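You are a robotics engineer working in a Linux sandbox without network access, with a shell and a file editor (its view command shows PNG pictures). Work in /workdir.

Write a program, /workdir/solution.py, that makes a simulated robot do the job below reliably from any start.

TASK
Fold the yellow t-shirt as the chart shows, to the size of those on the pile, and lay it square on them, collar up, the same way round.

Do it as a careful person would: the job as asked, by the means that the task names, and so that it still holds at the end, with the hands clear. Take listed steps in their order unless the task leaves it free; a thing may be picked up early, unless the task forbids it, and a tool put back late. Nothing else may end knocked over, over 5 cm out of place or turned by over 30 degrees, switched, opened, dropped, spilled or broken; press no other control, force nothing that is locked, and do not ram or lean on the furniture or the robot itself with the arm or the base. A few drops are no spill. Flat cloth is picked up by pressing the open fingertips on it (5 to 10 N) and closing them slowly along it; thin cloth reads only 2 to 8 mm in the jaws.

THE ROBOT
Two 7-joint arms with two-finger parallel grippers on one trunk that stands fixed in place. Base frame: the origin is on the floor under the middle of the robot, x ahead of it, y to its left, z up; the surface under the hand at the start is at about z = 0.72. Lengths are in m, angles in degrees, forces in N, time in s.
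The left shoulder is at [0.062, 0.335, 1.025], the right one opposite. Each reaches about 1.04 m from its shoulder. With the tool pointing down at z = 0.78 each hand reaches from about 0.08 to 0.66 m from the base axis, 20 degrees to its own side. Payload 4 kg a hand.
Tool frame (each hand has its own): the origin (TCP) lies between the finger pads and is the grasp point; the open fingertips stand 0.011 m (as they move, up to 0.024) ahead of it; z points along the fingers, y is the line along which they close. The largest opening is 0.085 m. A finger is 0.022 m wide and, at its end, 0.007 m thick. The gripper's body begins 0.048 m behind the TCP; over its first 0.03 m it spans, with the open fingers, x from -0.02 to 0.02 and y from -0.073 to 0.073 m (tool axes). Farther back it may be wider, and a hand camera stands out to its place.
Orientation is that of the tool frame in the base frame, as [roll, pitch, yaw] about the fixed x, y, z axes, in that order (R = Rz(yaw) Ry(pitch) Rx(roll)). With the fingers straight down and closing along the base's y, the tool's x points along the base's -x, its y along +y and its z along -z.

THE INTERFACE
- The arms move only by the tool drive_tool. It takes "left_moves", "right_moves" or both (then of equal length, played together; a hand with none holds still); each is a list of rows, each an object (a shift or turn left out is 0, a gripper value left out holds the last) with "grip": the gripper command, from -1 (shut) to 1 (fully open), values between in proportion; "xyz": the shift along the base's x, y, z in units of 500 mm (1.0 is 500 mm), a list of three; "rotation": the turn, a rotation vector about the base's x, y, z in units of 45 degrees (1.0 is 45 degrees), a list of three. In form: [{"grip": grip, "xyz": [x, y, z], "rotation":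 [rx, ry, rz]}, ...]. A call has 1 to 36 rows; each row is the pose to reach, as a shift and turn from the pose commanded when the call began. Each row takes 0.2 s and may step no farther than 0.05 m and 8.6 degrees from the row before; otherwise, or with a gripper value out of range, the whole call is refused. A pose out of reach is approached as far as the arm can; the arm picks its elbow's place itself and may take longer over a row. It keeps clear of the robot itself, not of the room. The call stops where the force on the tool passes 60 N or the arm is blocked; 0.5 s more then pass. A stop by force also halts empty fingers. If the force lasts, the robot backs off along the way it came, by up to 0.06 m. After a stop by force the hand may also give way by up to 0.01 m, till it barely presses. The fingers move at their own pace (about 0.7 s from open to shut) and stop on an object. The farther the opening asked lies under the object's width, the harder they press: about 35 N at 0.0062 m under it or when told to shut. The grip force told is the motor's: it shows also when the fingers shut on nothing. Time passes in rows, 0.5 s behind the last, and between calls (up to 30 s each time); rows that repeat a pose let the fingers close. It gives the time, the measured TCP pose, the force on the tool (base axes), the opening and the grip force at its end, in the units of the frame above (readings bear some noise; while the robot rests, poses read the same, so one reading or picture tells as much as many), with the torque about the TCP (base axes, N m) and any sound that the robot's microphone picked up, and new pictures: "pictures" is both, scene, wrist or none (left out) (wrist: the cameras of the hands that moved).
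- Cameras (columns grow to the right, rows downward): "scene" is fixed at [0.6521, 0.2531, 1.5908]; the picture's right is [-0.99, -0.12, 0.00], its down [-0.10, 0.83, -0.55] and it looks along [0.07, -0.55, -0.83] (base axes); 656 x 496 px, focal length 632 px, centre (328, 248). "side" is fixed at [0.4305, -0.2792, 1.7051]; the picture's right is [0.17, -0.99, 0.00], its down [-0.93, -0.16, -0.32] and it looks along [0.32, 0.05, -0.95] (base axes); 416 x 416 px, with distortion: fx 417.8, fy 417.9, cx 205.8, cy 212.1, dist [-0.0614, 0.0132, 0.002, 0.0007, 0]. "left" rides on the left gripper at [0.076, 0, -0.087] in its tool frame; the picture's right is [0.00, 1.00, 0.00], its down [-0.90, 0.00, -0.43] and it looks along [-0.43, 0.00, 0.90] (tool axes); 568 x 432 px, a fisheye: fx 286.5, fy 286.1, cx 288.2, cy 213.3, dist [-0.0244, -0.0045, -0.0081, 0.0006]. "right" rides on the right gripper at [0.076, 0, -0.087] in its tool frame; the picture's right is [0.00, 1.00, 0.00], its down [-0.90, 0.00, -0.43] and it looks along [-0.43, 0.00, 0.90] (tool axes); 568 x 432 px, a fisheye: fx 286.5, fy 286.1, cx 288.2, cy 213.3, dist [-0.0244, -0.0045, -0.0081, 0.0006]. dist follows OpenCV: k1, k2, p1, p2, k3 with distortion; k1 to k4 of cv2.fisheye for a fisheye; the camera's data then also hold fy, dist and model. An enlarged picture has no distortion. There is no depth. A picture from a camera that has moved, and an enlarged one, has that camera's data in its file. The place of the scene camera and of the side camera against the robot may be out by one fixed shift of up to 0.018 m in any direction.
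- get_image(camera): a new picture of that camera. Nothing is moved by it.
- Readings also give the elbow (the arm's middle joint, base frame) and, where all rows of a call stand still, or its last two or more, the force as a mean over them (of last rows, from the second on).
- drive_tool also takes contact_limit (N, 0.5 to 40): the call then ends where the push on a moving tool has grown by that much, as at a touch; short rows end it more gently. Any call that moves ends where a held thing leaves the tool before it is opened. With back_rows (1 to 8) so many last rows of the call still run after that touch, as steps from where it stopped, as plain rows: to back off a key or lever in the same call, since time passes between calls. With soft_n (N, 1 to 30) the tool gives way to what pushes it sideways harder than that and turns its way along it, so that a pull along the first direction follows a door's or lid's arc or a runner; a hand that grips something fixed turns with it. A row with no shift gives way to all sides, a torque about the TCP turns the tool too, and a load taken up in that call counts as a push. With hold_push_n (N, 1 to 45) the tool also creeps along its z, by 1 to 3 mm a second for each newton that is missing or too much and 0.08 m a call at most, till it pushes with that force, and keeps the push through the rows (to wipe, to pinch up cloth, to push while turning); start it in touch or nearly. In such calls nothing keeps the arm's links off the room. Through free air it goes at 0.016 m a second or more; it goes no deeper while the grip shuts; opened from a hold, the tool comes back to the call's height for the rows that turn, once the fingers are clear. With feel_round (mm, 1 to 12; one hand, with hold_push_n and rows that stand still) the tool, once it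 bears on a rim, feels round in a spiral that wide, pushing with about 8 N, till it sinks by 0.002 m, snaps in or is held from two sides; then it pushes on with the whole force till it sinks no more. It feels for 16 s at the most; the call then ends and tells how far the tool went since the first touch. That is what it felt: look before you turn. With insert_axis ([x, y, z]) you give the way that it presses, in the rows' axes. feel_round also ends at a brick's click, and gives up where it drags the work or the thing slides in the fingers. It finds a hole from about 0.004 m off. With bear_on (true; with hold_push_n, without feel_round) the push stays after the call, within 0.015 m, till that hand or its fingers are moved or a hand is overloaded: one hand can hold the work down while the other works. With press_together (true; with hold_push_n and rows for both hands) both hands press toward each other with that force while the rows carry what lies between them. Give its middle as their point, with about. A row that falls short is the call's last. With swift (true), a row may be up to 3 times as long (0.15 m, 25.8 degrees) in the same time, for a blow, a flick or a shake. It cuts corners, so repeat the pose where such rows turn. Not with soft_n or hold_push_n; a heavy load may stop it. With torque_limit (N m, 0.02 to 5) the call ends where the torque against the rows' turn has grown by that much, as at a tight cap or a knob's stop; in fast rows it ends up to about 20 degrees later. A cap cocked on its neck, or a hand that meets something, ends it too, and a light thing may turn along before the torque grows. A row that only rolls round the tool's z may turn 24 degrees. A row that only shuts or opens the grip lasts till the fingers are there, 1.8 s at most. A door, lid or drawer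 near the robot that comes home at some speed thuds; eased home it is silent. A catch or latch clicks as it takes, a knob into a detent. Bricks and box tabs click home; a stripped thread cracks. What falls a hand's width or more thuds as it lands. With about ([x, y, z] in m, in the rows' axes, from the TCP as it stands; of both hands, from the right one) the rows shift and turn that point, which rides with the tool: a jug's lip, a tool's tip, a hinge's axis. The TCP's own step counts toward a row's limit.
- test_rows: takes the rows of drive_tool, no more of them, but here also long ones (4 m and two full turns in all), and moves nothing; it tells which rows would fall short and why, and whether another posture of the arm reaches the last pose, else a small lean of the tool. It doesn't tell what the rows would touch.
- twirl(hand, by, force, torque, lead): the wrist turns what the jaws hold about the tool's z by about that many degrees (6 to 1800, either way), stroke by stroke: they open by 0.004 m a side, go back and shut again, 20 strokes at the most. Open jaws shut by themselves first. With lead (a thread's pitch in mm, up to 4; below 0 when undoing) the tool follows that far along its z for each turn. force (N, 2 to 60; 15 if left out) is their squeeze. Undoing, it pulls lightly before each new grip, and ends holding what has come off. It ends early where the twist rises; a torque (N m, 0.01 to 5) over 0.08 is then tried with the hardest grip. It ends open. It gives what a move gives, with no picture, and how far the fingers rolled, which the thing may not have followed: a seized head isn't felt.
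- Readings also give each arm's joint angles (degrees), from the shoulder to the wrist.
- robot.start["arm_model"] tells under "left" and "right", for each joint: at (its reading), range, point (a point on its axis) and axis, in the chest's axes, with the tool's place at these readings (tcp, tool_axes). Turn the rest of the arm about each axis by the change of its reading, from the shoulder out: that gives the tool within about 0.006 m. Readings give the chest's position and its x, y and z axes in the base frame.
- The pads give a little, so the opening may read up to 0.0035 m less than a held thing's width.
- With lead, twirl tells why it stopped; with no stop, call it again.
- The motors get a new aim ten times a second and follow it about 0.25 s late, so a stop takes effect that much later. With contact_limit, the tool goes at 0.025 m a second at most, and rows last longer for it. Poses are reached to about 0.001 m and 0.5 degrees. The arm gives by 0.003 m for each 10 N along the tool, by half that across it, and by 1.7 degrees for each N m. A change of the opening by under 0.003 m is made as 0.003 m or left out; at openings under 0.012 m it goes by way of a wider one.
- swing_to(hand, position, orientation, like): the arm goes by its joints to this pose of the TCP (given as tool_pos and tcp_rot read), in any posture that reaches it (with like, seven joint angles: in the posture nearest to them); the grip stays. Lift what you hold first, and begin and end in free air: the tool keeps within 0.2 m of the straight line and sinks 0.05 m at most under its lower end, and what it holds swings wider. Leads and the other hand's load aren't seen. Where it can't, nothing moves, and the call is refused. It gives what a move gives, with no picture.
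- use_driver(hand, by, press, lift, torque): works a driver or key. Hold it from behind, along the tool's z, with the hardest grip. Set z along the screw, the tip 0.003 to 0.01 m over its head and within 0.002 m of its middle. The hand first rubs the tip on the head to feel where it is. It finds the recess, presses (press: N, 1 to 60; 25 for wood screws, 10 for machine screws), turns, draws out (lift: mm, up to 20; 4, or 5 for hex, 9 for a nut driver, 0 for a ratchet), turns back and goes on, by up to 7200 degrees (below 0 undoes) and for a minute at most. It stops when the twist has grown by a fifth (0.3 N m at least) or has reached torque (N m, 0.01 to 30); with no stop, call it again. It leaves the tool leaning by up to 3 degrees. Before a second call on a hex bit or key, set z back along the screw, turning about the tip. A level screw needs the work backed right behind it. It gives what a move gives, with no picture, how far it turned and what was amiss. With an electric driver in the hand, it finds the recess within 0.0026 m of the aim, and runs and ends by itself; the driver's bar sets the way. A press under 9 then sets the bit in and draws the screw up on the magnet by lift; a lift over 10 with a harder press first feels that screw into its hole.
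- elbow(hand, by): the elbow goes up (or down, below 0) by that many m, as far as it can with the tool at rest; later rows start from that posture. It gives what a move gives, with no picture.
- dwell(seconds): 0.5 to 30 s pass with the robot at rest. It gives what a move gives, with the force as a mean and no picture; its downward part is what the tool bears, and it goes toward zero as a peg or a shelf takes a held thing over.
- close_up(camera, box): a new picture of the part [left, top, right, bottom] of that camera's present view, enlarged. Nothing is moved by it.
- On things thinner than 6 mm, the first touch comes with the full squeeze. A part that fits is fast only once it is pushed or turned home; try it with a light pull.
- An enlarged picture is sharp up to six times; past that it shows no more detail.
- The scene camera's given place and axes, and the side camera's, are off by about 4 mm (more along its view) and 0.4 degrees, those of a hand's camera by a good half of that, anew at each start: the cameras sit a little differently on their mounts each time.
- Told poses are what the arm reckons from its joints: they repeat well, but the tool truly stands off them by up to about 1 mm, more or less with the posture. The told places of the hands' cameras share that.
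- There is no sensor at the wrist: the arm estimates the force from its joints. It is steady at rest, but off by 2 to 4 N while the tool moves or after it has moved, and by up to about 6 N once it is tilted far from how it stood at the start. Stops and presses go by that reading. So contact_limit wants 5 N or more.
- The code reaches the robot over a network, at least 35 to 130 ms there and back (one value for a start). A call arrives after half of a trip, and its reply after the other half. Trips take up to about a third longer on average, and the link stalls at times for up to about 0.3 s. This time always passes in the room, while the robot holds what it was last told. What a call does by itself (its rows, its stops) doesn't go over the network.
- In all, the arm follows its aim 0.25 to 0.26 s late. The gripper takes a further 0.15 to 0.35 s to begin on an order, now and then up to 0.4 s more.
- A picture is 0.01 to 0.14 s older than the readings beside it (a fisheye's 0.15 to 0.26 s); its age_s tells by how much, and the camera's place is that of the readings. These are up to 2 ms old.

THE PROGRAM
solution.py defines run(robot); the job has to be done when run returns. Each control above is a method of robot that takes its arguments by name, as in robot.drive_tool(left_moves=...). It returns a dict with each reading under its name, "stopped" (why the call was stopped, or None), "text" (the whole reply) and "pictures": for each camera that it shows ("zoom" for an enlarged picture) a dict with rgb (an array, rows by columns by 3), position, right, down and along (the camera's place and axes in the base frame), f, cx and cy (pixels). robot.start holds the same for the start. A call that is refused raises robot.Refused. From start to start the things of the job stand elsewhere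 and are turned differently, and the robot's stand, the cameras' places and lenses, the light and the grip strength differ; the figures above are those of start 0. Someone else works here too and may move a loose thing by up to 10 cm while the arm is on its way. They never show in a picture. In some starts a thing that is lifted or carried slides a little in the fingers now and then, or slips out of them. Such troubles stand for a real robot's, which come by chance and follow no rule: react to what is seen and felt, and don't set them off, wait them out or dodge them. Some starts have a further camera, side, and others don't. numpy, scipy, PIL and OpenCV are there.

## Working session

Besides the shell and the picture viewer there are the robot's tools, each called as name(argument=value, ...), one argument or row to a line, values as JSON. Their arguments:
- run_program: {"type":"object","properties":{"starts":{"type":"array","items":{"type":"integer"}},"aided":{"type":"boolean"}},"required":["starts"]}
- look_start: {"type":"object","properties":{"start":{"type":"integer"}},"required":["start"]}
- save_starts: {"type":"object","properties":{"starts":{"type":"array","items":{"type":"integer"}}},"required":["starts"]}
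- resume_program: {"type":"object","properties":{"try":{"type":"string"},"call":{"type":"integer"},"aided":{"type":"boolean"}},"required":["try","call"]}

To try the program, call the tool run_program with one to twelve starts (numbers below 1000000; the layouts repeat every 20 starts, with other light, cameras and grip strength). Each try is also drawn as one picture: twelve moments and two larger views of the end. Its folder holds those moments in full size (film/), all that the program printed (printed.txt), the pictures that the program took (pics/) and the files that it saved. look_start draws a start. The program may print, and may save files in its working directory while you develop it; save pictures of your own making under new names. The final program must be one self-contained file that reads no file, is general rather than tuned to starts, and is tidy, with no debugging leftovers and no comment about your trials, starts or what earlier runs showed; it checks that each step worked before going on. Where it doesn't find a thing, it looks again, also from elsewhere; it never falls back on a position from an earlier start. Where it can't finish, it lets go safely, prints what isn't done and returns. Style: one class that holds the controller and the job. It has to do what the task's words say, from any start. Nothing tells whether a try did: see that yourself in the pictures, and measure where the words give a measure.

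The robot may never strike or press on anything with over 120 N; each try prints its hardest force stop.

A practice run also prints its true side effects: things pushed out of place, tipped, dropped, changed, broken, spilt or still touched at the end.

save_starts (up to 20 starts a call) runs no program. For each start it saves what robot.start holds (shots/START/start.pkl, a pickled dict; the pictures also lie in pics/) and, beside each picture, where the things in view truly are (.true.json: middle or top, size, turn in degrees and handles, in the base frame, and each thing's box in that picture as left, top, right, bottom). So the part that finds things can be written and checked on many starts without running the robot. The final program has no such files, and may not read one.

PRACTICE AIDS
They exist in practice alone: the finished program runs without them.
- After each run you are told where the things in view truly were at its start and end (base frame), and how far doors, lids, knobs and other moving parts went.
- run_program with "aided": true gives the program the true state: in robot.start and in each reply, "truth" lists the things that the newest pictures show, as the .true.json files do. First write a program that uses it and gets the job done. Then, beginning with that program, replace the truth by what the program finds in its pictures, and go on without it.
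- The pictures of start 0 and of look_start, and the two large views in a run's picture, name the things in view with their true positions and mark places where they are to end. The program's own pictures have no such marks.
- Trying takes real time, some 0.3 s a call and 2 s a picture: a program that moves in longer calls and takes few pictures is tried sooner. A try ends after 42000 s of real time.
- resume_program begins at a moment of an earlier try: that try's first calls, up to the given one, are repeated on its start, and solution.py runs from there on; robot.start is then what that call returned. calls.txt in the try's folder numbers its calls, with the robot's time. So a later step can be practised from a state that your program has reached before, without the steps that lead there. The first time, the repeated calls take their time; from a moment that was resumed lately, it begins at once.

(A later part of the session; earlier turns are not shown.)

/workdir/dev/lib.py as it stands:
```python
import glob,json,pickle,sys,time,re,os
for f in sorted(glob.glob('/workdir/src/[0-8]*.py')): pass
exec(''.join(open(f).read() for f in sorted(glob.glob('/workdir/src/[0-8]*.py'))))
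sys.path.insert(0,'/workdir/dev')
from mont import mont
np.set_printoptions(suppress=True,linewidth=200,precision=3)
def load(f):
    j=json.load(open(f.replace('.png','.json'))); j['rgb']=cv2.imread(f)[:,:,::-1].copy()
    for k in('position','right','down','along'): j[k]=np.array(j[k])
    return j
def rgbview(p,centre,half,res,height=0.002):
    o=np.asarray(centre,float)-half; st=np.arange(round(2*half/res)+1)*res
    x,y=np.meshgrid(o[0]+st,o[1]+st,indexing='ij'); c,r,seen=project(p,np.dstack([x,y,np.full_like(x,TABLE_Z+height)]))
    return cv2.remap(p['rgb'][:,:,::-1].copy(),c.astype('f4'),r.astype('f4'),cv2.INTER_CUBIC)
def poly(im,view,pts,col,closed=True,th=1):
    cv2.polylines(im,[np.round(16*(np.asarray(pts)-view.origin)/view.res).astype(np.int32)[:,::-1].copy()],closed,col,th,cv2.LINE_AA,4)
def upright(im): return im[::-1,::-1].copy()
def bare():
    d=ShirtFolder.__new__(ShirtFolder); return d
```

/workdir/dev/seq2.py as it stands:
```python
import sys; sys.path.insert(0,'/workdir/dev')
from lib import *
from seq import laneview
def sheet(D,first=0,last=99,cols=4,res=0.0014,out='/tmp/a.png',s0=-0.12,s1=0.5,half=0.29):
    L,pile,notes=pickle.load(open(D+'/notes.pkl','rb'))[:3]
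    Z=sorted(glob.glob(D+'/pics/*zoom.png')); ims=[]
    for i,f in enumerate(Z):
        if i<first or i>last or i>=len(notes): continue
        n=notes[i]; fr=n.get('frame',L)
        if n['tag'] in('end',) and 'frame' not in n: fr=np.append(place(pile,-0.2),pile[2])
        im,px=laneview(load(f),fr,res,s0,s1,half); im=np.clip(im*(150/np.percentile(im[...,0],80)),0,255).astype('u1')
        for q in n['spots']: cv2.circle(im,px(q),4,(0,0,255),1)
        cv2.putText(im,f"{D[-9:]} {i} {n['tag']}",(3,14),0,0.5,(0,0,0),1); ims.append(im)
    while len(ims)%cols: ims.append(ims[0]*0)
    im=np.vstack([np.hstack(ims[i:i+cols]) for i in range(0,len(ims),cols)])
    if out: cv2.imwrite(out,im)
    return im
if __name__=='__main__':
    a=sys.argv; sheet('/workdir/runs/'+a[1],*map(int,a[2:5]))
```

```bash
cd /workdir; for s in 29 36 23 35 26 37 31 28; do echo "=== $s"; grep -v '^ ' runs/014_start$s/log.txt | cut -c1-260; done
```

```text
=== 29
PILE (.699,.080,20.311) EDGE (.525,.308,-.197) LANE (.515,.395,-4.000) (-.007,.012,-.010,-.015,-.015) SHIRT (.730,.417)
TRUTH heap open 0.24 top 0.793 own ['(.223,.030)', '(.173,.073)', '(.140,.101)', '(.290,-.018)'] neck (.168,.139)
HOLD slide lay 0 misses 0 match 0.27 area 0.035
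TRUTH slide open 0.26 top 0.78 own ['(.185,.024)', '(.114,.060)', '(.082,.088)', '(.255,-.029)'] neck (.108,.136)
HOLD H lay 1 misses 0 match 0.27 area 0.037
GRIPS r f36 s(53,39) l f-4 s(10,-1)
HALF 0.118 -> 0.126
TRUTH H open 0.6 top 0.764 own ['(.219,-.189)', '(.365,.048)', '(.172,.121)', '(.039,-.138)'] neck (.064,.114)
HOLD T lay 2 misses 0 match 0.37 area 0.089
GRIPS r f-4 s(20,-1) l f-44 s(7,-7)
HALF 0.159 -> 0.195
TRUTH T open 0.67 top 0.768 own ['(.167,-.165)', '(.135,.133)', '(.423,.211)', '(.417,-.163)'] neck (.428,.075)
HOLD F lay 3 misses 0 match 0.73 area 0.103
GRIPS r f-14 s(48,-12) l f2 s(10,0)
HALF 0.135 -> 0.143
TRUTH F open 0.87 top 0.752 own ['(.012,-.163)', '(.011,.151)', '(.267,.155)', '(.326,-.165)'] neck (.395,.059)
FIT True (-.030,-.020) 9 err 0.0086 hem 0.032
TRUTH smooth_hem open 0.81 top 0.75 own ['(.015,-.161)', '(-.007,.148)', '(.248,.140)', '(.282,-.183)'] neck (.371,.028)
EDGES -1 ['(0,149,155,157,156,156,154,184,174,160,117)', '(0,156,160,163,165,167,189,178,209,182,90)'] (.069,.157,.000,.351,.207,.013) hem 0.061
GRIPS l f19 s(17,6) r f3 s(52,2)
TRUTH side open 0.62 top 0.76 own ['(-.017,-.069)', '(-.006,.146)', '(.246,.137)', '(.257,.017)'] neck (.369,.027)
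EDGES -1 ['(0,61,155,153,152,153,152,182,170,158,109)', '(0,94,91,89,87,85,83,82,80,80,76)'] () hem 0.061
EDGES 1 ['(0,-34,154,154,154,157,157,189,179,168,128)', '(0,92,94,88,84,83,79,75,73,70,66)'] (.089,.154,.000,.353,.177,.000) hem 0.070
GRIPS r f48 s(44,49) l f0 s(16,0)
TRUTH side open 0.46 top 0.762 own ['(-.017,-.067)', '(-.019,.071)', '(.253,.070)', '(.259,.012)'] neck (.369,.027)
EDGES 1 ['(0,100,100,98,94,93,91,89,89,88,88)', '(0,92,92,86,84,81,77,75,71,70,66)'] () hem 0.052
STRIP (.182,.009) 4 (.380,.177)
GRIPS r f90 s(5,26) l f90 s(5,-14)
SETBACK the fingers have missed the cloth
TRUTH hem open 0.44 top 0.762 own ['(-.007,-.070)', '(-.013,.071)', '(.243,.067)', '(.249,.008)'] neck (.360,.023)
STRIP (.179,.010) 5 (.365,.177)
GRIPS r f91 s(5,26) l f91 s(5,-14)
COLLAR (.012,-.033)
TRUTH hem open 0.24 top 0.784 own ['(.085,-.064)', '(.137,.052)', '(.093,.023)', '(.094,-.037)'] neck (.205,-.034)
PACKET (.618,.365,-3.864) (.203,.176) over (3,3,13,7)
TRUTH yaw open 0.25 top 0.774 own ['(.183,.073)', '(.107,-.011)', '(.162,-.013)', '(.167,.051)'] neck (.064,.074)
PACKET (.673,.425,163.000) (.204,.178) over (5,4,11,4)
PILE2 (.702,.078,19.455)
GRIPS r f33 s(36,36) l f49 s(5,22)
OVER (-7,17,9,5) True
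TRUTH end open 0.27 top 0.818 own ['(.266,-.224)', '(.307,-.388)', '(.275,-.346)', '(.203,-.293)'] neck (.291,-.222)
STACK end centre (-.001,.004) corners ['(.097,.091)', '(-.079,.085)', '(-.089,-.082)', '(.070,-.119)'] neck (.108,.042) {'top_z': 0.818, 'lies_open': 0.27} [('(.001,.003)', 0), ('(.013,-.002)', -3)]
END 75 min
=== 36
PILE (.739,.116,.639) EDGE (.479,.285,.335) LANE (.465,.425,.000) (-.009,.011,-.011,-.009,-.010) SHIRT (.674,.361)
TRUTH heap open 0.24 top 0.793 own ['(.224,-.069)', '(.170,-.030)', '(.135,-.005)', '(.295,-.111)'] neck (.159,.035)
HOLD H lay 0 misses 0 match 0.26 area 0.034
GRIPS r f40 s(37,31) l f0 s(10,0)
HALF 0.091 -> 0.099
TRUTH H open 0.43 top 0.777 own ['(.221,-.152)', '(.285,.069)', '(.144,.138)', '(.058,-.118)'] neck (.051,.109)
HOLD T lay 1 misses 0 match 0.38 area 0.063
GRIPS r f0 s(26,0) l f-40 s(8,-6)
HALF 0.142 -> 0.210
TRUTH T open 0.65 top 0.753 own ['(.165,-.185)', '(.163,.107)', '(.415,.221)', '(.435,-.182)'] neck (.311,.013)
HOLD F lay 2 misses 0 match 0.65 area 0.096
GRIPS r f-5 s(58,-5) l f3 s(10,0)
HALF 0.123 -> 0.124
TRUTH F open 0.75 top 0.754 own ['(.005,-.143)', '(.001,.132)', '(.295,.153)', '(.300,-.145)'] neck (.359,.066)
FIT False (-.071,.012) -1 err 0.0116 hem 0.068
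HOLD N lay 3 misses 0 match 0.57 area 0.113
GRIPS r f0 s(18,0) l f-29 s(21,-12)
HALF 0.152 -> 0.154
TRUTH N open 0.83 top 0.751 own ['(-.006,-.139)', '(.258,-.173)', '(.387,.052)', '(-.028,.185)'] neck (.195,.213)
HOLD N lay 4 misses 0 match 0.56 area 0.122
GRIPS l f-37 s(26,-19) r f0 s(20,0)
HALF 0.204 -> 0.210
TRUTH N open 0.62 top 0.757 own ['(.024,-.232)', '(.188,-.033)', '(.025,.208)', '(.291,-.082)'] neck (.184,.153)
HOLD N lay 5 misses 0 match 0.51 area 0.091
GRIPS r f40 s(38,32) l f0 s(10,0)
HALF 0.153 -> 0.165
TRUTH N open 0.83 top 0.757 own ['(.292,-.200)', '(.399,.068)', '(.173,.186)', '(.029,-.159)'] neck (.021,.102)
HOLD T lay 6 misses 0 match 0.73 area 0.123
GRIPS r f0 s(12,0) l f-40 s(8,-6)
HALF 0.207 -> 0.211
TRUTH T open 0.68 top 0.754 own ['(.146,-.130)', '(.155,.177)', '(.442,.203)', '(.414,-.216)'] neck (.316,.013)
HOLD F lay 7 misses 0 match 0.71 area 0.100
GRIPS r f5 s(50,5) l f-3 s(10,-0)
HALF 0.138 -> 0.146
TRUTH F open 0.88 top 0.751 own ['(.014,-.166)', '(-.004,.106)', '(.297,.151)', '(.319,-.151)'] neck (.417,.026)
FIT True (-.016,-.021) 6 err 0.0074 hem 0.019
EDGES -1 ['(134,144,149,152,154,155,158,191,189,177,126)', '(146,150,152,153,154,155,175,192,192,175,93)'] (.025,.148,.000,.360,.191,.019) hem 0.019
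GRIPS l f-34 s(20,-13) r f6 s(20,2)
TRUTH side open 0.64 top 0.753 own ['(-.004,-.054)', '(-.004,.106)', '(.297,.151)', '(.310,.037)'] neck (.417,.026)
EDGES -1 ['(134,142,148,151,154,155,158,191,189,177,122)', '(88,85,79,74,66,62,58,56,53,50,52)'] () hem 0.019
EDGES 1 ['(80,154,156,155,154,152,150,178,176,162,115)', '(73,72,69,69,65,65,65,67,69,69,74)'] (.049,.154,.000,.363,.169,.000) hem 0.002
GRIPS r f52 s(39,49) l f12 s(16,3)
TRUTH side open 0.5 top 0.755 own ['(-.006,-.049)', '(.022,.011)', '(.314,.120)', '(.306,.040)'] neck (.416,.028)
EDGES 1 ['(101,111,114,113,110,107,104,101,107,97,92)', '(68,69,66,67,64,64,64,66,67,68,72)'] () hem 0.010
STRIP (.203,.026) 10 (.419,.174)
GRIPS r f100 s(0,26) l f100 s(7,-13)
COLLAR (.007,.020)
SETBACK reach the right hand does not reach [0.75 0.43] ['work', 'fold', 'fold_hem', 'ways', 'arch', 'letting_go', 'reach']
TIMEUP
=== 23
PILE (.521,-.562,-39.689) EDGE (.553,-.254,-44.689) LANE (.625,-.330,12.000) (-.022,-.002,-.023,-.020,.046) SHIRT (.728,-.343)
TRUTH heap open 0.24 top 0.793 own ['(.092,-.045)', '(.109,.020)', '(.119,.061)', '(.079,-.126)'] neck (.166,.054)
HOLD H lay 0 misses 0 match 0.28 area 0.034
GRIPS l f-25 s(36,-17) r f15 s(10,3)
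HALF 0.114 -> 0.120
TRUTH H open 0.59 top 0.76 own ['(.248,-.167)', '(.334,.084)', '(.167,.141)', '(.050,-.131)'] neck (.037,.116)
HOLD T lay 1 misses 0 match 0.37 area 0.087
GRIPS l f-24 s(18,-8) r f16 s(10,3)
HALF 0.144 -> 0.180
TRUTH T open 0.71 top 0.765 own ['(.167,-.186)', '(.114,.087)', '(.390,.229)', '(.442,-.191)'] neck (.354,.055)
HOLD F lay 2 misses 0 match 0.65 area 0.107
GRIPS l f-1 s(44,-1) r f23 s(20,8)
HALF 0.126 -> 0.143
TRUTH F open 0.78 top 0.767 own ['(.013,-.147)', '(-.001,.121)', '(.283,.139)', '(.261,-.153)'] neck (.373,-.017)
FIT False (-.063,.008) -4 err 0.0126 hem 0.071
HOLD T lay 3 misses 0 match 0.47 area 0.116
GRIPS l f-14 s(64,-16) r f18 s(46,15)
HALF 0.169 -> 0.178
TRUTH T open 0.92 top 0.756 own ['(.083,-.167)', '(.057,.140)', '(.377,.208)', '(.400,-.197)'] neck (.471,.030)
FIT True (.036,-.013) 5 err 0.0069 hem 0.030
TRUTH smooth_hem open 0.95 top 0.756 own ['(.024,-.180)', '(-.024,.123)', '(.291,.216)', '(.362,-.205)'] neck (.411,.047)
EDGES -1 ['(153,158,156,156,155,156,160,198,208,191,117)', '(159,154,156,156,158,159,203,222,240,197,95)'] (.024,.157,.000,.342,.239,.000) hem 0.006
GRIPS l f-51 s(42,-51) r f5 s(58,5)
TRUTH side open 0.72 top 0.756 own ['(.035,-.131)', '(-.027,.120)', '(.289,.217)', '(.314,.057)'] neck (.408,.045)
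EDGES -1 ['(151,155,154,153,153,154,177,199,206,184,107)', '(104,121,105,89,82,83,83,83,84,82,78)'] (.051,.121,.000) hem 0.007
GRIPS r f21 s(19,7)
TRUTH side open 0.72 top 0.756 own ['(.031,-.110)', '(-.027,.120)', '(.289,.217)', '(.311,.055)'] neck (.408,.045)
EDGES -1 ['(153,158,156,156,156,157,177,202,208,186,107)', '(82,104,99,83,80,81,81,81,80,78,74)'] () hem 0.007
EDGES 1 ['(148,155,154,154,154,155,157,199,212,195,129)', '(46,107,105,91,81,81,81,81,80,78,76)'] (.038,.154,.000,.362,.206,.013) hem 0.019
GRIPS r f20 s(30,11) l f12 s(64,14)
SETBACK the fingers have missed the cloth
TRUTH side open 0.72 top 0.751 own ['(.030,-.113)', '(-.021,.122)', '(.292,.217)', '(.311,.055)'] neck (.408,.045)
EDGES 1 ['(142,155,157,156,155,156,157,198,211,176,129)', '(55,114,109,94,84,84,84,84,83,82,79)'] (.037,.152,.000,.347,.211,.011) hem 0.019
GRIPS r f20 s(28,10) l f12 s(64,14)
TRUTH side open 0.55 top 0.757 own ['(.030,-.114)', '(-.013,.053)', '(.315,.022)', '(.308,.053)'] neck (.408,.045)
EDGES 1 ['(90,100,101,100,99,97,95,93,96,98,98)', '(55,114,109,94,84,84,84,84,83,82,79)'] () hem 0.017
STRIP (.202,.017) 10 (.421,.190)
GRIPS l f-68 s(14,-22) r f-68 s(-1,15)
COLLAR (.001,-.008)
TRUTH hem open 0.29 top 0.766 own ['(.259,-.099)', '(.248,.082)', '(.152,-.009)', '(.145,.023)'] neck (.244,.015)
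PACKET (.777,-.301,18.491) (.209,.204) over (3,14,9,9)
TRUTH yaw open 0.29 top 0.766 own ['(-.011,.095)', '(-.021,-.081)', '(.083,-.004)', '(.086,-.038)'] neck (-.009,-.019)
PACKET (.707,-.319,190.000) (.213,.202) over (6,11,7,8)
PILE2 (.512,-.575,-31.322)
GRIPS l f-56 s(25,-56) r f-40 s(13,-25)
SETBACK the fingers have missed the cloth
TRUTH yaw open 0.29 top 0.761 own ['(-.003,.099)', '(-.027,-.080)', '(.084,-.010)', '(.083,-.043)'] neck (-.010,-.014)
PACKET (.706,-.324,185.000) (.210,.204) over (6,11,8,10)
GRIPS l f-53 s(25,-51) r f-45 s(11,-26)
SETBACK the fingers have missed the cloth
TRUTH yaw open 0.28 top 0.764 own ['(.011,.103)', '(-.035,-.073)', '(.083,-.016)', '(.077,-.048)'] neck (-.011,-.009)
PACKET (.705,-.329,180.000) (.206,.206) over (6,12,8,8)
GRIPS l f-50 s(27,-48) r f-138 s(15,28)
SETBACK the fingers have missed the cloth
TRUTH yaw open 0.29 top 0.761 own ['(.010,.100)', '(-.033,-.079)', '(.083,-.017)', '(.079,-.050)'] neck (-.010,-.013)
PACKET (.707,-.330,181.500) (.209,.207) over (6,12,7,9)
SETBACK the shirt is not folded square and to the pile's size
SETBACK the folded shirt could not be picked up
PILE (.511,-.584,-31.956) EDGE (.522,-.287,-44.534) LANE (.625,-.330,12.000) (-.022,-.002,-.023,-.020,.059) SHIRT (.711,-.342)
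TRUTH heap open 0.29 top 0.761 own ['(.010,.100)', '(-.033,-.079)', '(.083,-.017)', '(.079,-.050)'] neck (-.010,-.013)
HOLD H lay 0 misses 0 match 0.33 area 0.041
GRIPS l f4 s(38,3) r f52 s(14,17)
TIMEUP
=== 35
PILE (.738,.061,-16.038) EDGE (.477,.337,.502) LANE (.475,.385,.000) (.006,.028,.021,.002,.003) SHIRT (.658,.394)
TRUTH heap open 0.24 top 0.793 own ['(.192,-.012)', '(.179,.054)', '(.170,.095)', '(.216,-.091)'] neck (.215,.109)
HOLD H lay 0 misses 0 match 0.27 area 0.034
GRIPS r f32 s(32,20) l f-8 s(10,-1)
HALF 0.114 -> 0.130
TRUTH H open 0.61 top 0.762 own ['(.237,-.150)', '(.347,.049)', '(.158,.110)', '(.041,-.136)'] neck (.066,.108)
HOLD T lay 1 misses 0 match 0.28 area 0.092
GRIPS r f0 s(12,0) l f-40 s(8,-6)
HALF 0.163 -> 0.182
TRUTH T open 0.66 top 0.764 own ['(.159,-.149)', '(.152,.149)', '(.403,.176)', '(.428,-.192)'] neck (.369,.037)
HOLD F lay 2 misses 0 match 0.73 area 0.102
GRIPS r f2 s(36,1) l f44 s(7,7)
HALF 0.129 -> 0.146
TRUTH F open 0.88 top 0.752 own ['(-.006,-.128)', '(.010,.163)', '(.294,.174)', '(.289,-.182)'] neck (.397,.013)
FIT True (-.019,.019) -5 err 0.0085 hem 0.019
EDGES -1 ['(152,155,155,157,159,160,164,193,197,184,123)', '(143,156,156,157,157,156,152,198,197,168,94)'] (.041,.155,.000,.347,.197,.016) hem 0.019
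GRIPS r f-5 s(20,-2) l f-45 s(34,-34)
TRUTH side open 0.63 top 0.76 own ['(.002,.013)', '(.010,.161)', '(.294,.174)', '(.315,.026)'] neck (.402,.012)
EDGES -1 ['(148,153,152,155,158,160,164,193,197,182,123)', '(71,74,72,71,67,62,60,58,59,59,58)'] () hem 0.018
EDGES 1 ['(0,157,156,153,153,152,151,163,180,176,141)', '(0,69,68,72,71,68,70,71,74,77,79)'] (.049,.157,.000,.385,.173,.000) hem 0.031
GRIPS r f47 s(45,48) l f-1 s(22,-0)
TRUTH side open 0.46 top 0.763 own ['(.001,.018)', '(.017,.067)', '(.355,.063)', '(.312,.009)'] neck (.403,.011)
EDGES 1 ['(-15,85,92,97,99,98,91,89,86,85,83)', '(54,65,66,68,69,68,70,71,74,78,79)'] () hem 0.027
STRIP (.203,.016) -2 (.411,.163)
GRIPS r f88 s(6,26) l f88 s(5,-14)
COLLAR (.018,-.006)
TRUTH hem open 0.25 top 0.772 own ['(.279,.016)', '(.264,.048)', '(.198,.062)', '(.151,.010)'] neck (.247,.002)
PACKET (.645,.395,-5.189) (.215,.168) over (3,2,9,5)
TRUTH yaw open 0.25 top 0.766 own ['(.051,.047)', '(.060,.005)', '(.125,-.016)', '(.177,.028)'] neck (.086,.054)
PACKET (.636,.415,167.500) (.218,.169) over (3,6,7,5)
PILE2 (.732,.056,-16.652)
GRIPS r f54 s(24,50) l f62 s(-1,21)
OVER (-6,16,0,-5) True
TRUTH end open 0.25 top 0.806 own ['(.367,-.354)', '(.311,-.439)', '(.275,-.410)', '(.252,-.324)'] neck (.351,-.358)
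STACK end centre (-.004,-.004) corners ['(-.089,.082)', '(-.099,-.072)', '(.082,-.097)', '(.110,.072)'] neck (.098,-.001) {'top_z': 0.806, 'lies_open': 0.25} [('(-.000,.003)', 1), ('(.009,-.005)', -2)]
END 67 min
=== 26
PILE (.663,-.296,20.690) EDGE (.485,-.139,.410) LANE (.535,.080,4.000) (.065,.104,.127,.047,.062) SHIRT (.651,-.067)
TRUTH heap open 0.24 top 0.793 own ['(.126,-.167)', '(.093,-.110)', '(.071,-.073)', '(.173,-.236)'] neck (.110,-.046)
HOLD H lay 0 misses 0 match 0.27 area 0.034
GRIPS r f52 s(5,6) l f4 s(10,1)
HALF 0.113 -> 0.127
TRUTH H open 0.76 top 0.757 own ['(.286,-.198)', '(.417,.026)', '(.185,.138)', '(.043,-.141)'] neck (.053,.106)
FIT False (-.050,.047) -10 err 0.0127 hem 0.067
HOLD T lay 1 misses 0 match 0.59 area 0.113
GRIPS r f12 s(10,2) l f-28 s(9,-5)
HALF 0.156 -> 0.173
TRUTH T open 0.65 top 0.758 own ['(.210,-.172)', '(.124,.104)', '(.359,.235)', '(.448,-.137)'] neck (.340,.097)
HOLD F lay 2 misses 0 match 0.53 area 0.099
GRIPS r f90 s(-0,22) l f-74 s(3,-10)
HALF 0.121 -> 0.139
TRUTH F open 0.89 top 0.754 own ['(.011,-.157)', '(.014,.150)', '(.327,.150)', '(.333,-.200)'] neck (.426,.005)
FIT False (-.011,-.000) 3 err 0.0100 hem 0.020
HOLD T lay 3 misses 0 match 0.74 area 0.136
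GRIPS r f17 s(31,9) l f-23 s(29,-12)
HALF 0.184 -> 0.209
TRUTH T open 0.95 top 0.742 own ['(.085,-.183)', '(.059,.128)', '(.379,.249)', '(.403,-.225)'] neck (.475,.018)
FIT False (.036,-.017) 4 err 0.0122 hem 0.032
HOLD F lay 4 misses 0 match 0.88 area 0.143
GRIPS r f99 s(-2,10) l f-81 s(2,-10)
HALF 0.140 -> 0.152
TRUTH F open 0.89 top 0.751 own ['(.013,-.173)', '(.005,.134)', '(.299,.164)', '(.318,-.159)'] neck (.422,.014)
FIT True (-.011,-.010) 4 err 0.0076 hem 0.016
EDGES -1 ['(150,156,156,158,159,158,158,173,177,181,141)', '(161,160,160,160,160,161,163,189,193,182,91)'] (.031,.160,.000,.364,.190,.019) hem 0.016
GRIPS r f8 s(38,5) l f8 s(34,5)
TRUTH side open 0.66 top 0.759 own ['(.005,-.042)', '(.004,.127)', '(.298,.163)', '(.312,.010)'] neck (.422,.016)
EDGES -1 ['(146,149,150,152,153,154,155,171,175,177,127)', '(88,87,85,83,82,79,74,71,68,65,62)'] () hem 0.015
EDGES 1 ['(129,153,153,155,156,157,157,172,176,181,160)', '(83,83,81,80,79,77,72,70,66,64,61)'] (.043,.154,.000,.397,.175,.000) hem 0.021
GRIPS l f8 s(26,4) r f8 s(30,4)
TRUTH side open 0.49 top 0.76 own ['(.002,-.036)', '(.007,.022)', '(.353,.086)', '(.311,.009)'] neck (.423,.015)
EDGES 1 ['(101,101,101,101,100,99,96,94,94,93,91)', '(77,77,76,76,77,75,72,68,66,63,61)'] () hem 0.015
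STRIP (.211,.014) 5 (.424,.172)
GRIPS r f99 s(1,26) l f99 s(7,-13)
COLLAR (-.000,.010)
TRUTH hem open 0.25 top 0.765 own ['(.281,-.010)', '(.258,.056)', '(.182,.090)', '(.144,.007)'] neck (.254,.018)
PACKET (.692,.109,12.259) (.209,.174) over (1,3,8,3)
TRUTH yaw open 0.25 top 0.758 own ['(-.014,.008)', '(-.001,-.058)', '(.065,-.110)', '(.111,-.032)'] neck (.009,-.026)
PACKET (.635,.056,181.000) (.211,.175) over (2,2,11,1)
PILE2 (.663,-.295,20.557)
GRIPS r f75 s(-0,39) l f107 s(-2,-30)
OVER (-8,26,12,20) True
TRUTH end open 0.3 top 0.797 own ['(.169,-.272)', '(.218,-.440)', '(.169,-.475)', '(.138,-.347)'] neck (.218,-.377)
STACK end centre (.012,-.012) corners ['(.096,.113)', '(-.076,.076)', '(-.101,-.084)', '(.094,-.120)'] neck (.114,-.028) {'top_z': 0.797, 'lies_open': 0.3} [('(.002,.000)', -1), ('(.013,-.006)', -3)]
END 75 min
=== 37
PILE (.498,-.431,-54.953) EDGE (.562,-.110,-44.919) LANE (.620,-.260,16.000) (.016,.055,.032,.016,.050) SHIRT (.647,-.213)
TRUTH heap open 0.24 top 0.793 own ['(.033,.023)', '(.068,.079)', '(.089,.116)', '(-.004,-.051)'] neck (.131,.095)
HOLD H lay 0 misses 0 match 0.28 area 0.035
GRIPS l f-24 s(15,-7) r f16 s(10,3)
HALF 0.115 -> 0.128
TRUTH H open 0.63 top 0.763 own ['(.278,-.151)', '(.324,.056)', '(.171,.147)', '(.070,-.132)'] neck (.046,.111)
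HOLD T lay 1 misses 0 match 0.33 area 0.095
GRIPS l f-16 s(10,-3) r f24 s(9,4)
HALF 0.150 -> 0.187
TRUTH T open 0.7 top 0.753 own ['(.164,-.175)', '(.119,.092)', '(.397,.215)', '(.439,-.189)'] neck (.347,.043)
HOLD F lay 2 misses 0 match 0.62 area 0.107
GRIPS l f101 s(6,-31) r f-21 s(15,-6)
HALF 0.131 -> 0.146
TRUTH F open 0.58 top 0.768 own ['(.030,-.067)', '(.022,.090)', '(.382,.112)', '(.304,-.122)'] neck (.400,.023)
HOLD N lay 3 misses 0 match 0.43 area 0.087
GRIPS l f-11 s(61,-12) r f21 s(48,19)
HALF 0.134 -> 0.209
TRUTH N open 0.67 top 0.782 own ['(.301,-.153)', '(.312,.147)', '(.023,.171)', '(.020,-.193)'] neck (.127,-.030)
HOLD G lay 4 misses 0 match 0.66 area 0.100
GRIPS l f-31 s(34,-21) r f35 s(44,31)
HALF 0.139 -> 0.137
TRUTH G open 0.51 top 0.77 own ['(.019,-.060)', '(.027,.086)', '(.323,.137)', '(.311,-.098)'] neck (.377,-.032)
HOLD N lay 5 misses 0 match 0.32 area 0.076
GRIPS l f-8 s(46,-6) r f32 s(47,30)
HALF 0.147 -> 0.187
TRUTH N open 0.64 top 0.755 own ['(.308,-.145)', '(.314,.164)', '(.004,.162)', '(-.010,-.083)'] neck (.102,-.031)
HOLD F lay 6 misses 0 match 0.54 area 0.096
GRIPS l f8 s(46,7) r f-49 s(-22,26)
HALF 0.152 -> 0.154
TRUTH F open 0.55 top 0.785 own ['(.285,.141)', '(.015,.067)', '(.036,-.062)', '(.381,-.080)'] neck (.253,-.115)
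HOLD N lay 7 misses 0 match 0.39 area 0.083
GRIPS r f21 s(58,23) l f13 s(53,12)
HALF 0.142 -> 0.173
TRUTH N open 0.73 top 0.761 own ['(.007,.169)', '(.266,.181)', '(.345,-.116)', '(.073,-.170)'] neck (.127,-.144)
HOLD G lay 8 misses 0 match 0.53 area 0.111
GRIPS r f66 s(18,40) l f4 s(10,1)
HALF 0.129 -> 0.145
TRUTH G open 0.53 top 0.774 own ['(.018,.058)', '(.020,-.061)', '(.331,-.086)', '(.295,.122)'] neck (.403,-.054)
HOLD N lay 9 misses 0 match 0.30 area 0.079
GRIPS l f-15 s(64,-17) r f25 s(45,21)
TIMEUP
=== 31
PILE (.715,-.109,19.023) EDGE (.480,.190,.208) LANE (.500,.265,.000) (.046,.074,.113,.025,.027) SHIRT (.661,.232)
TRUTH heap open 0.24 top 0.793 own ['(.176,-.041)', '(.134,.011)', '(.107,.044)', '(.234,-.100)'] neck (.140,.077)
HOLD H lay 0 misses 0 match 0.27 area 0.034
GRIPS r f40 s(21,18) l f0 s(10,0)
HALF 0.115 -> 0.121
TRUTH H open 0.59 top 0.771 own ['(.260,-.174)', '(.358,.107)', '(.173,.093)', '(.053,-.129)'] neck (.055,.118)
HOLD T lay 1 misses 0 match 0.27 area 0.087
GRIPS r f0 s(10,0) l f-40 s(8,-6)
HALF 0.156 -> 0.168
TRUTH T open 0.61 top 0.764 own ['(.156,-.093)', '(.216,.181)', '(.400,.157)', '(.437,-.173)'] neck (.329,.055)
HOLD F lay 2 misses 0 match 0.58 area 0.090
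GRIPS r f-10 s(30,-5) l f-5 s(10,-1)
HALF 0.134 -> 0.137
TRUTH F open 0.93 top 0.743 own ['(.019,-.133)', '(.013,.153)', '(.321,.228)', '(.323,-.199)'] neck (.434,.012)
FIT True (-.000,.004) 2 err 0.0046 hem 0.008
EDGES -1 ['(152,154,157,155,156,156,182,207,216,168,100)', '(151,154,158,159,161,162,176,222,225,174,92)'] (.021,.151,.000,.333,.229,.004) hem 0.008
GRIPS l f2 s(26,1) r f2 s(42,2)
TRUTH side open 0.72 top 0.757 own ['(.011,-.046)', '(.011,.150)', '(.321,.228)', '(.299,.046)'] neck (.433,.011)
EDGES -1 ['(150,152,153,153,154,154,186,211,210,162,92)', '(95,94,93,89,87,86,82,80,81,78,72)'] () hem 0.008
EDGES 1 ['(150,155,154,154,154,154,152,192,216,170,102)', '(92,92,92,89,86,86,83,82,83,81,75)'] (.036,.153,.000,.333,.220,.007) hem 0.014
GRIPS r f27 s(39,20) l f3 s(16,1)
TRUTH side open 0.55 top 0.771 own ['(.008,-.039)', '(.028,.064)', '(.322,.014)', '(.298,.047)'] neck (.433,.011)
EDGES 1 ['(92,100,108,108,106,106,104,102,96,98,94)', '(86,88,88,86,86,86,83,82,83,81,74)'] () hem 0.008
STRIP (.212,.021) 3 (.421,.189)
GRIPS r f93 s(4,26) l f93 s(6,-14)
COLLAR (.014,.000)
TRUTH hem open 0.27 top 0.766 own ['(.301,-.023)', '(.266,.091)', '(.160,.008)', '(.132,.039)'] neck (.266,.002)
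PACKET (.674,.286,4.718) (.212,.189) over (1,2,9,4)
TRUTH yaw open 0.28 top 0.768 own ['(.010,.003)', '(.028,-.119)', '(.141,-.050)', '(.165,-.087)'] neck (.040,-.031)
PACKET (.623,.206,178.000) (.213,.192) over (3,2,9,5)
PILE2 (.713,-.107,18.978)
GRIPS r f72 s(3,43) l f112 s(-3,-21)
OVER (-8,21,-3,23) True
TRUTH end open 0.3 top 0.798 own ['(.285,-.258)', '(.337,-.437)', '(.235,-.363)', '(.206,-.412)'] neck (.298,-.321)
STACK end centre (-.005,-.003) corners ['(.101,.098)', '(-.097,.085)', '(-.096,-.095)', '(.096,-.102)'] neck (.097,.020) {'top_z': 0.798, 'lies_open': 0.3} [('(.000,-.000)', 0), ('(.012,-.005)', -3)]
END 69 min
=== 28
PILE (.698,-.276,-19.219) EDGE (.484,-.037,.263) LANE (.530,.090,4.000) (.067,.105,.129,.041,.062) SHIRT (.623,-.036)
TRUTH heap open 0.24 top 0.793 own ['(.098,-.152)', '(.085,-.086)', '(.077,-.044)', '(.120,-.231)'] neck (.121,-.032)
HOLD H lay 0 misses 0 match 0.27 area 0.034
GRIPS r f60 s(1,2) l f-4 s(10,-1)
HALF 0.112 -> 0.126
TRUTH H open 0.69 top 0.768 own ['(.285,-.170)', '(.344,.032)', '(.151,.144)', '(.065,-.143)'] neck (.061,.109)
HOLD T lay 1 misses 0 match 0.35 area 0.105
GRIPS l f-36 s(8,-6) r f4 s(10,1)
HALF 0.176 -> 0.209
TRUTH T open 0.86 top 0.751 own ['(.299,-.178)', '(.336,.113)', '(.038,.251)', '(.035,-.191)'] neck (-.066,.039)
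HOLD G lay 2 misses 0 match 0.73 area 0.131
GRIPS r f41 s(21,18) l f-49 s(21,-24)
HALF 0.138 -> 0.141
TRUTH G open 0.91 top 0.751 own ['(.008,-.139)', '(.029,.138)', '(.372,.168)', '(.355,-.206)'] neck (.434,.010)
FIT True (.001,.002) 2 err 0.0058 hem 0.004
EDGES -1 ['(147,162,159,157,156,154,154,173,188,199,122)', '(153,157,157,158,158,159,193,214,226,151,91)'] (.022,.156,.000,.338,.226,.005) hem 0.004
GRIPS r f6 s(32,3) l f6 s(26,3)
TRUTH side open 0.66 top 0.748 own ['(.001,-.019)', '(.029,.135)', '(.372,.168)', '(.322,.101)'] neck (.435,.012)
EDGES -1 ['(143,158,155,153,153,152,152,171,186,197,118)', '(75,77,77,77,73,72,72,70,69,67,61)'] () hem 0.004
EDGES 1 ['(144,158,155,153,152,151,150,167,182,194,115)', '(74,76,77,78,74,73,74,73,71,70,65)'] (.032,.158,.000,.377,.194,.018) hem 0.003
GRIPS l f7 s(24,3) r f7 s(38,5)
TRUTH side open 0.47 top 0.754 own ['(.001,-.013)', '(.034,.042)', '(.367,-.018)', '(.320,.075)'] neck (.435,.013)
EDGES 1 ['(93,93,93,92,91,89,88,87,86,87,87)', '(71,72,75,77,76,74,74,73,71,70,65)'] () hem 0.001
STRIP (.221,.020) 3 (.431,.163)
GRIPS r f97 s(2,26) l f97 s(7,-13)
COLLAR (.002,.017)
TRUTH hem open 0.24 top 0.76 own ['(.272,.023)', '(.252,.060)', '(.197,-.012)', '(.148,.081)'] neck (.264,.021)
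PACKET (.703,.132,9.776) (.215,.169) over (1,2,5,1)
TRUTH yaw open 0.24 top 0.76 own ['(.001,-.045)', '(.019,-.081)', '(.083,-.016)', '(.118,-.115)'] neck (.012,-.041)
PACKET (.641,.042,185.000) (.216,.167) over (4,3,3,3)
PILE2 (.698,-.276,-19.677)
GRIPS r f71 s(2,37) l f111 s(-1,-26)
OVER (-7,24,23,-7) True
TRUTH end open 0.27 top 0.803 own ['(.264,-.398)', '(.186,-.498)', '(.209,-.383)', '(.129,-.451)'] neck (.243,-.435)
STACK end centre (.006,-.016) corners ['(-.077,.073)', '(-.100,-.078)', '(.093,-.118)', '(.107,.073)'] neck (.116,-.013) {'top_z': 0.803, 'lies_open': 0.27} [('(-.000,.000)', 0), ('(.009,-.006)', -2)]
END 65 min
```

```bash
cd /workdir; python3 dev/seq2.py 014_start31 0 12 5; ls runs/014_start31 runs/014_start31/pics | head -80; cat runs/014_start31/log.txt | cut -c1-200 | tail -45
```

```text
runs/014_start31:
calls.txt
film
film.png
log.txt
notes.pkl
pics
printed.txt
solution.py

runs/014_start31/pics:
000_left.json
000_left.png
000_right.json
000_right.png
000_scene.json
000_scene.png
000_side.json
000_side.png
005_left.json
005_left.png
006_right.json
006_right.png
008_left.json
008_left.png
009_right.json
009_right.png
012_left.json
012_left.png
013_zoom.json
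013_zoom.png
023_left.json
023_left.png
024_zoom.json
024_zoom.png
034_left.json
034_left.png
035_zoom.json
035_zoom.png
047_left.json
047_left.png
048_zoom.json
048_zoom.png
056_left.json
056_left.png
057_zoom.json
057_zoom.png
065_left.json
065_left.png
066_zoom.json
066_zoom.png
071_right.json
071_right.png
076_left.json
076_left.png
077_zoom.json
077_zoom.png
085_left.json
085_left.png
086_zoom.json
086_zoom.png
088_right.json
088_right.png
097_right.json
097_right.png
098_zoom.json
098_zoom.png
 carry_over 10r 105s t=108 R(.524,.214,.738) F(3,3,0) w2.0 J(79,65,27,77,33,27,-96) L(.831,.307,.738) F(0,-5,6) w2.3 J(2,62,-0,66,3,25,-6)
 carry_over 6r 73s t=110 L(.828,.352,.777) F(-0,-3,2) w27.5 J(-4,58,-3,66,3,29,-2) R(.524,.242,.778) F(3,3,-1) w28.1 J(77,62,22,70,33,35,-92)
 look_from 12r 18s t=113 L(.537,.264,1.140) F(0,-3,2) w85.1 J(7,6,-4,85,5,67,-12) R(.580,-.185,1.040) F(1,1,-1) w85.1 J(11,25,-7,75,4,70,-2)
TRUTH side open 0.72 top 0.757 own ['(.011,-.046)', '(.011,.150)', '(.321,.228)', '(.299,.046)'] neck (.433,.011)
EDGES -1 ['(150,152,153,153,154,154,186,211,210,162,92)', '(95,94,93,89,87,86,82,80,81,78,72)'] () hem 0.008
EDGES 1 ['(150,155,154,154,154,154,152,192,216,170,102)', '(92,92,92,89,86,86,83,82,83,81,75)'] (.036,.153,.000,.333,.220,.007) hem 0.014
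GRIPS r f27 s(39,20) l f3 s(16,1)
 approach 18r 19s t=118 R(.514,.416,.757) F(1,2,0) w39.6 J(74,75,16,41,27,35,-65) L(.815,.500,.752) F(1,-2,2) w39.6 J(-14,68,-0,43,-3,53,12)
 pinch 10r 85s t=120 R(.523,.404,.730) F(0,2,2) w2.0 J(74,76,18,45,28,30,-68) L(.819,.486,.726) F(-0,-2,5) w1.6 J(-13,70,-1,44,-3,51,12)
 carry_over 10r 95s t=124 R(.528,.320,.738) F(2,1,-2) w2.0 J(76,67,26,72,32,11,-76) L(.828,.262,.744) F(0,-1,2) w1.6 J(6,68,3,43,-2,54,-8)
 carry_over 6r 40s t=126 R(.530,.291,.779) F(0,1,-3) w28.1 J(76,60,26,79,33,9,-74) L(.831,.217,.785) F(1,-1,3) w28.4 J(11,65,4,44,-1,53,-12)
 look_from 13r 10s t=129 L(.536,.266,1.141) F(1,-3,4) w85.1 J(13,6,3,85,4,66,-10) R(.580,-.185,1.040) F(1,0,-2) w85.1 J(6,25,-15,75,7,70,-5)
TRUTH side open 0.55 top 0.771 own ['(.008,-.039)', '(.028,.064)', '(.322,.014)', '(.298,.047)'] neck (.433,.011)
EDGES 1 ['(92,100,108,108,106,106,104,102,96,98,94)', '(86,88,88,86,86,86,83,82,83,81,74)'] () hem 0.008
STRIP (.212,.021) 3 (.421,.189)
GRIPS r f93 s(4,26) l f93 s(6,-14)
 approach 15r 10s t=133 R(.505,.217,.756) F(-1,-1,1) w45.2 J(27,61,-33,75,23,30,36) L(.506,.338,.755) F(0,-0,3) w44.8 J(-6,40,9,112,-40,33,-46)
 pinch 11r 73s t=136 R(.523,.218,.728) F(-0,-0,4) w3.2 J(26,65,-33,72,23,29,38) L(.524,.338,.726) F(-0,-1,8) w2.3 J(-7,44,7,109,-42,31,-44)
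 fold_hem 15r 105s t=140 L(.539,.338,.896) F(0,-1,0) w2.0 J(-2,39,17,79,-26,79,-67) R(.546,.218,.897) F(1,-2,-1) w3.2 J(24,50,-36,70,18,38,39)
COLLAR (.014,.000)
 carry_over 9r 94s t=143 L(.751,.348,.748) F(1,-2,3) w2.0 J(-6,69,14,43,-33,73,-70) R(.757,.229,.753) F(-1,-0,-0) w3.2 J(22,79,-37,38,22,31,59)
 carry_over 6r 49s t=145 R(.802,.230,.800) F(1,-0,-3) w28.1 J(22,78,-36,39,23,23,59) L(.796,.350,.789) F(2,-1,1) w28.1 J(-5,67,16,38,-33,72,-73)
 look_from 13r 17s t=148 L(.536,.265,1.141) F(0,-2,4) w84.8 J(16,6,6,85,3,67,-10) R(.580,-.186,1.041) F(0,-0,-0) w85.1 J(7,25,-13,75,6,71,-4)
TRUTH hem open 0.27 top 0.766 own ['(.301,-.023)', '(.266,.091)', '(.160,.008)', '(.132,.039)'] neck (.266,.002)
PACKET (.674,.286,4.718) (.212,.189) over (1,2,9,4)
 approach 11r 8s t=151 L(.673,.286,.778) F(2,-4,2) w84.8 J(2,56,-3,66,3,59,43) R(.574,-.165,1.040) F(-0,-2,-0) w85.1 J(9,25,-14,75,7,71,-5)
 slide 2r 66s t=154 L(.674,.286,.730) F(2,-3,5) w85.1 J(2,60,-3,66,3,54,42)
 slide 26r 238s t=160 L(.631,.205,.727) F(0,-2,9) w86.0 J(32,61,38,77,-41,56,-113)
 slide 2r 35s t=161 L(.629,.205,.774) F(0,-2,1) w84.8 J(32,57,40,76,-38,60,-115)
 look_from 17r 13s t=165 L(.479,.205,1.048) F(2,-3,2) w84.8 J(45,3,23,106,9,51,-26) R(.593,-.245,1.040) F(1,1,0) w85.1 J(2,25,-11,75,6,71,-4)
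TRUTH yaw open 0.28 top 0.768 own ['(.010,.003)', '(.028,-.119)', '(.141,-.050)', '(.165,-.087)'] neck (.040,-.031)
PACKET (.623,.206,178.000) (.213,.192) over (3,2,9,5)
 look_from 5r 6s t=168 R(.633,-.138,1.060) F(1,2,0) w85.1 J(9,23,-14,80,8,53,-6) L(.599,.321,1.037) F(-1,-2,3) w84.8 J(15,25,22,77,-10,70,8)
PILE2 (.713,-.107,18.978)
GRIPS r f72 s(3,43) l f112 s(-3,-21)
 approach 18r 12s t=173 R(.724,.125,.763) F(1,-2,-0) w55.3 J(8,80,-43,41,1,48,60) L(.725,.283,.756) F(0,-2,0) w54.7 J(3,71,30,42,-48,83,-91)
 pinch 11r 104s t=176 R(.703,.132,.733) F(1,-2,3) w6.5 J(7,80,-43,48,1,42,61) L(.708,.275,.729) F(4,-0,10) w7.2 J(5,69,30,51,-50,77,-86)
 carry_to_pile 27r 266s t=182 L(.815,.002,.996) F(1,-4,4) w6.5 J(36,54,42,44,-44,60,-138) R(.860,-.131,.999) F(-1,-1,-2) w6.5 J(-13,62,-48,39,5,55,90)
 carry_to_pile 14r 148s t=186 L(.618,-.065,.778) F(2,-3,6) w6.5 J(63,53,29,98,-54,-1,-130) R(.663,-.199,.780) F(2,0,1) w6.5 J(-39,66,-52,98,8,14,103)
 carry_to_pile 6r 60s t=188 L(.575,-.079,.823) F(1,-2,3) w28.4 J(76,50,43,102,-57,8,-133) R(.621,-.213,.825) F(-0,-1,-2) w28.4 J(-45,60,-56,106,8,14,101)
 look_from 18r 13s t=193 R(.631,-.135,1.060) F(1,2,-0) w85.1 J(14,22,-7,80,4,52,-3) L(.600,.324,1.040) F(0,-2,2) w85.1 J(12,25,19,75,-10,71,8)
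OVER (-8,21,-3,23) True
TRUTH end open 0.3 top 0.798 own ['(.285,-.258)', '(.337,-.437)', '(.235,-.363)', '(.206,-.412)'] neck (.298,-.321)
STACK end centre (-.005,-.003) corners ['(.101,.098)', '(-.097,.085)', '(-.096,-.095)', '(.096,-.102)'] neck (.097,.020) {'top_z': 0.798, 'lies_open': 0.3} [('(.000,-.000)', 0), ('(.012,-.005)', -3)]
END 69 min
```

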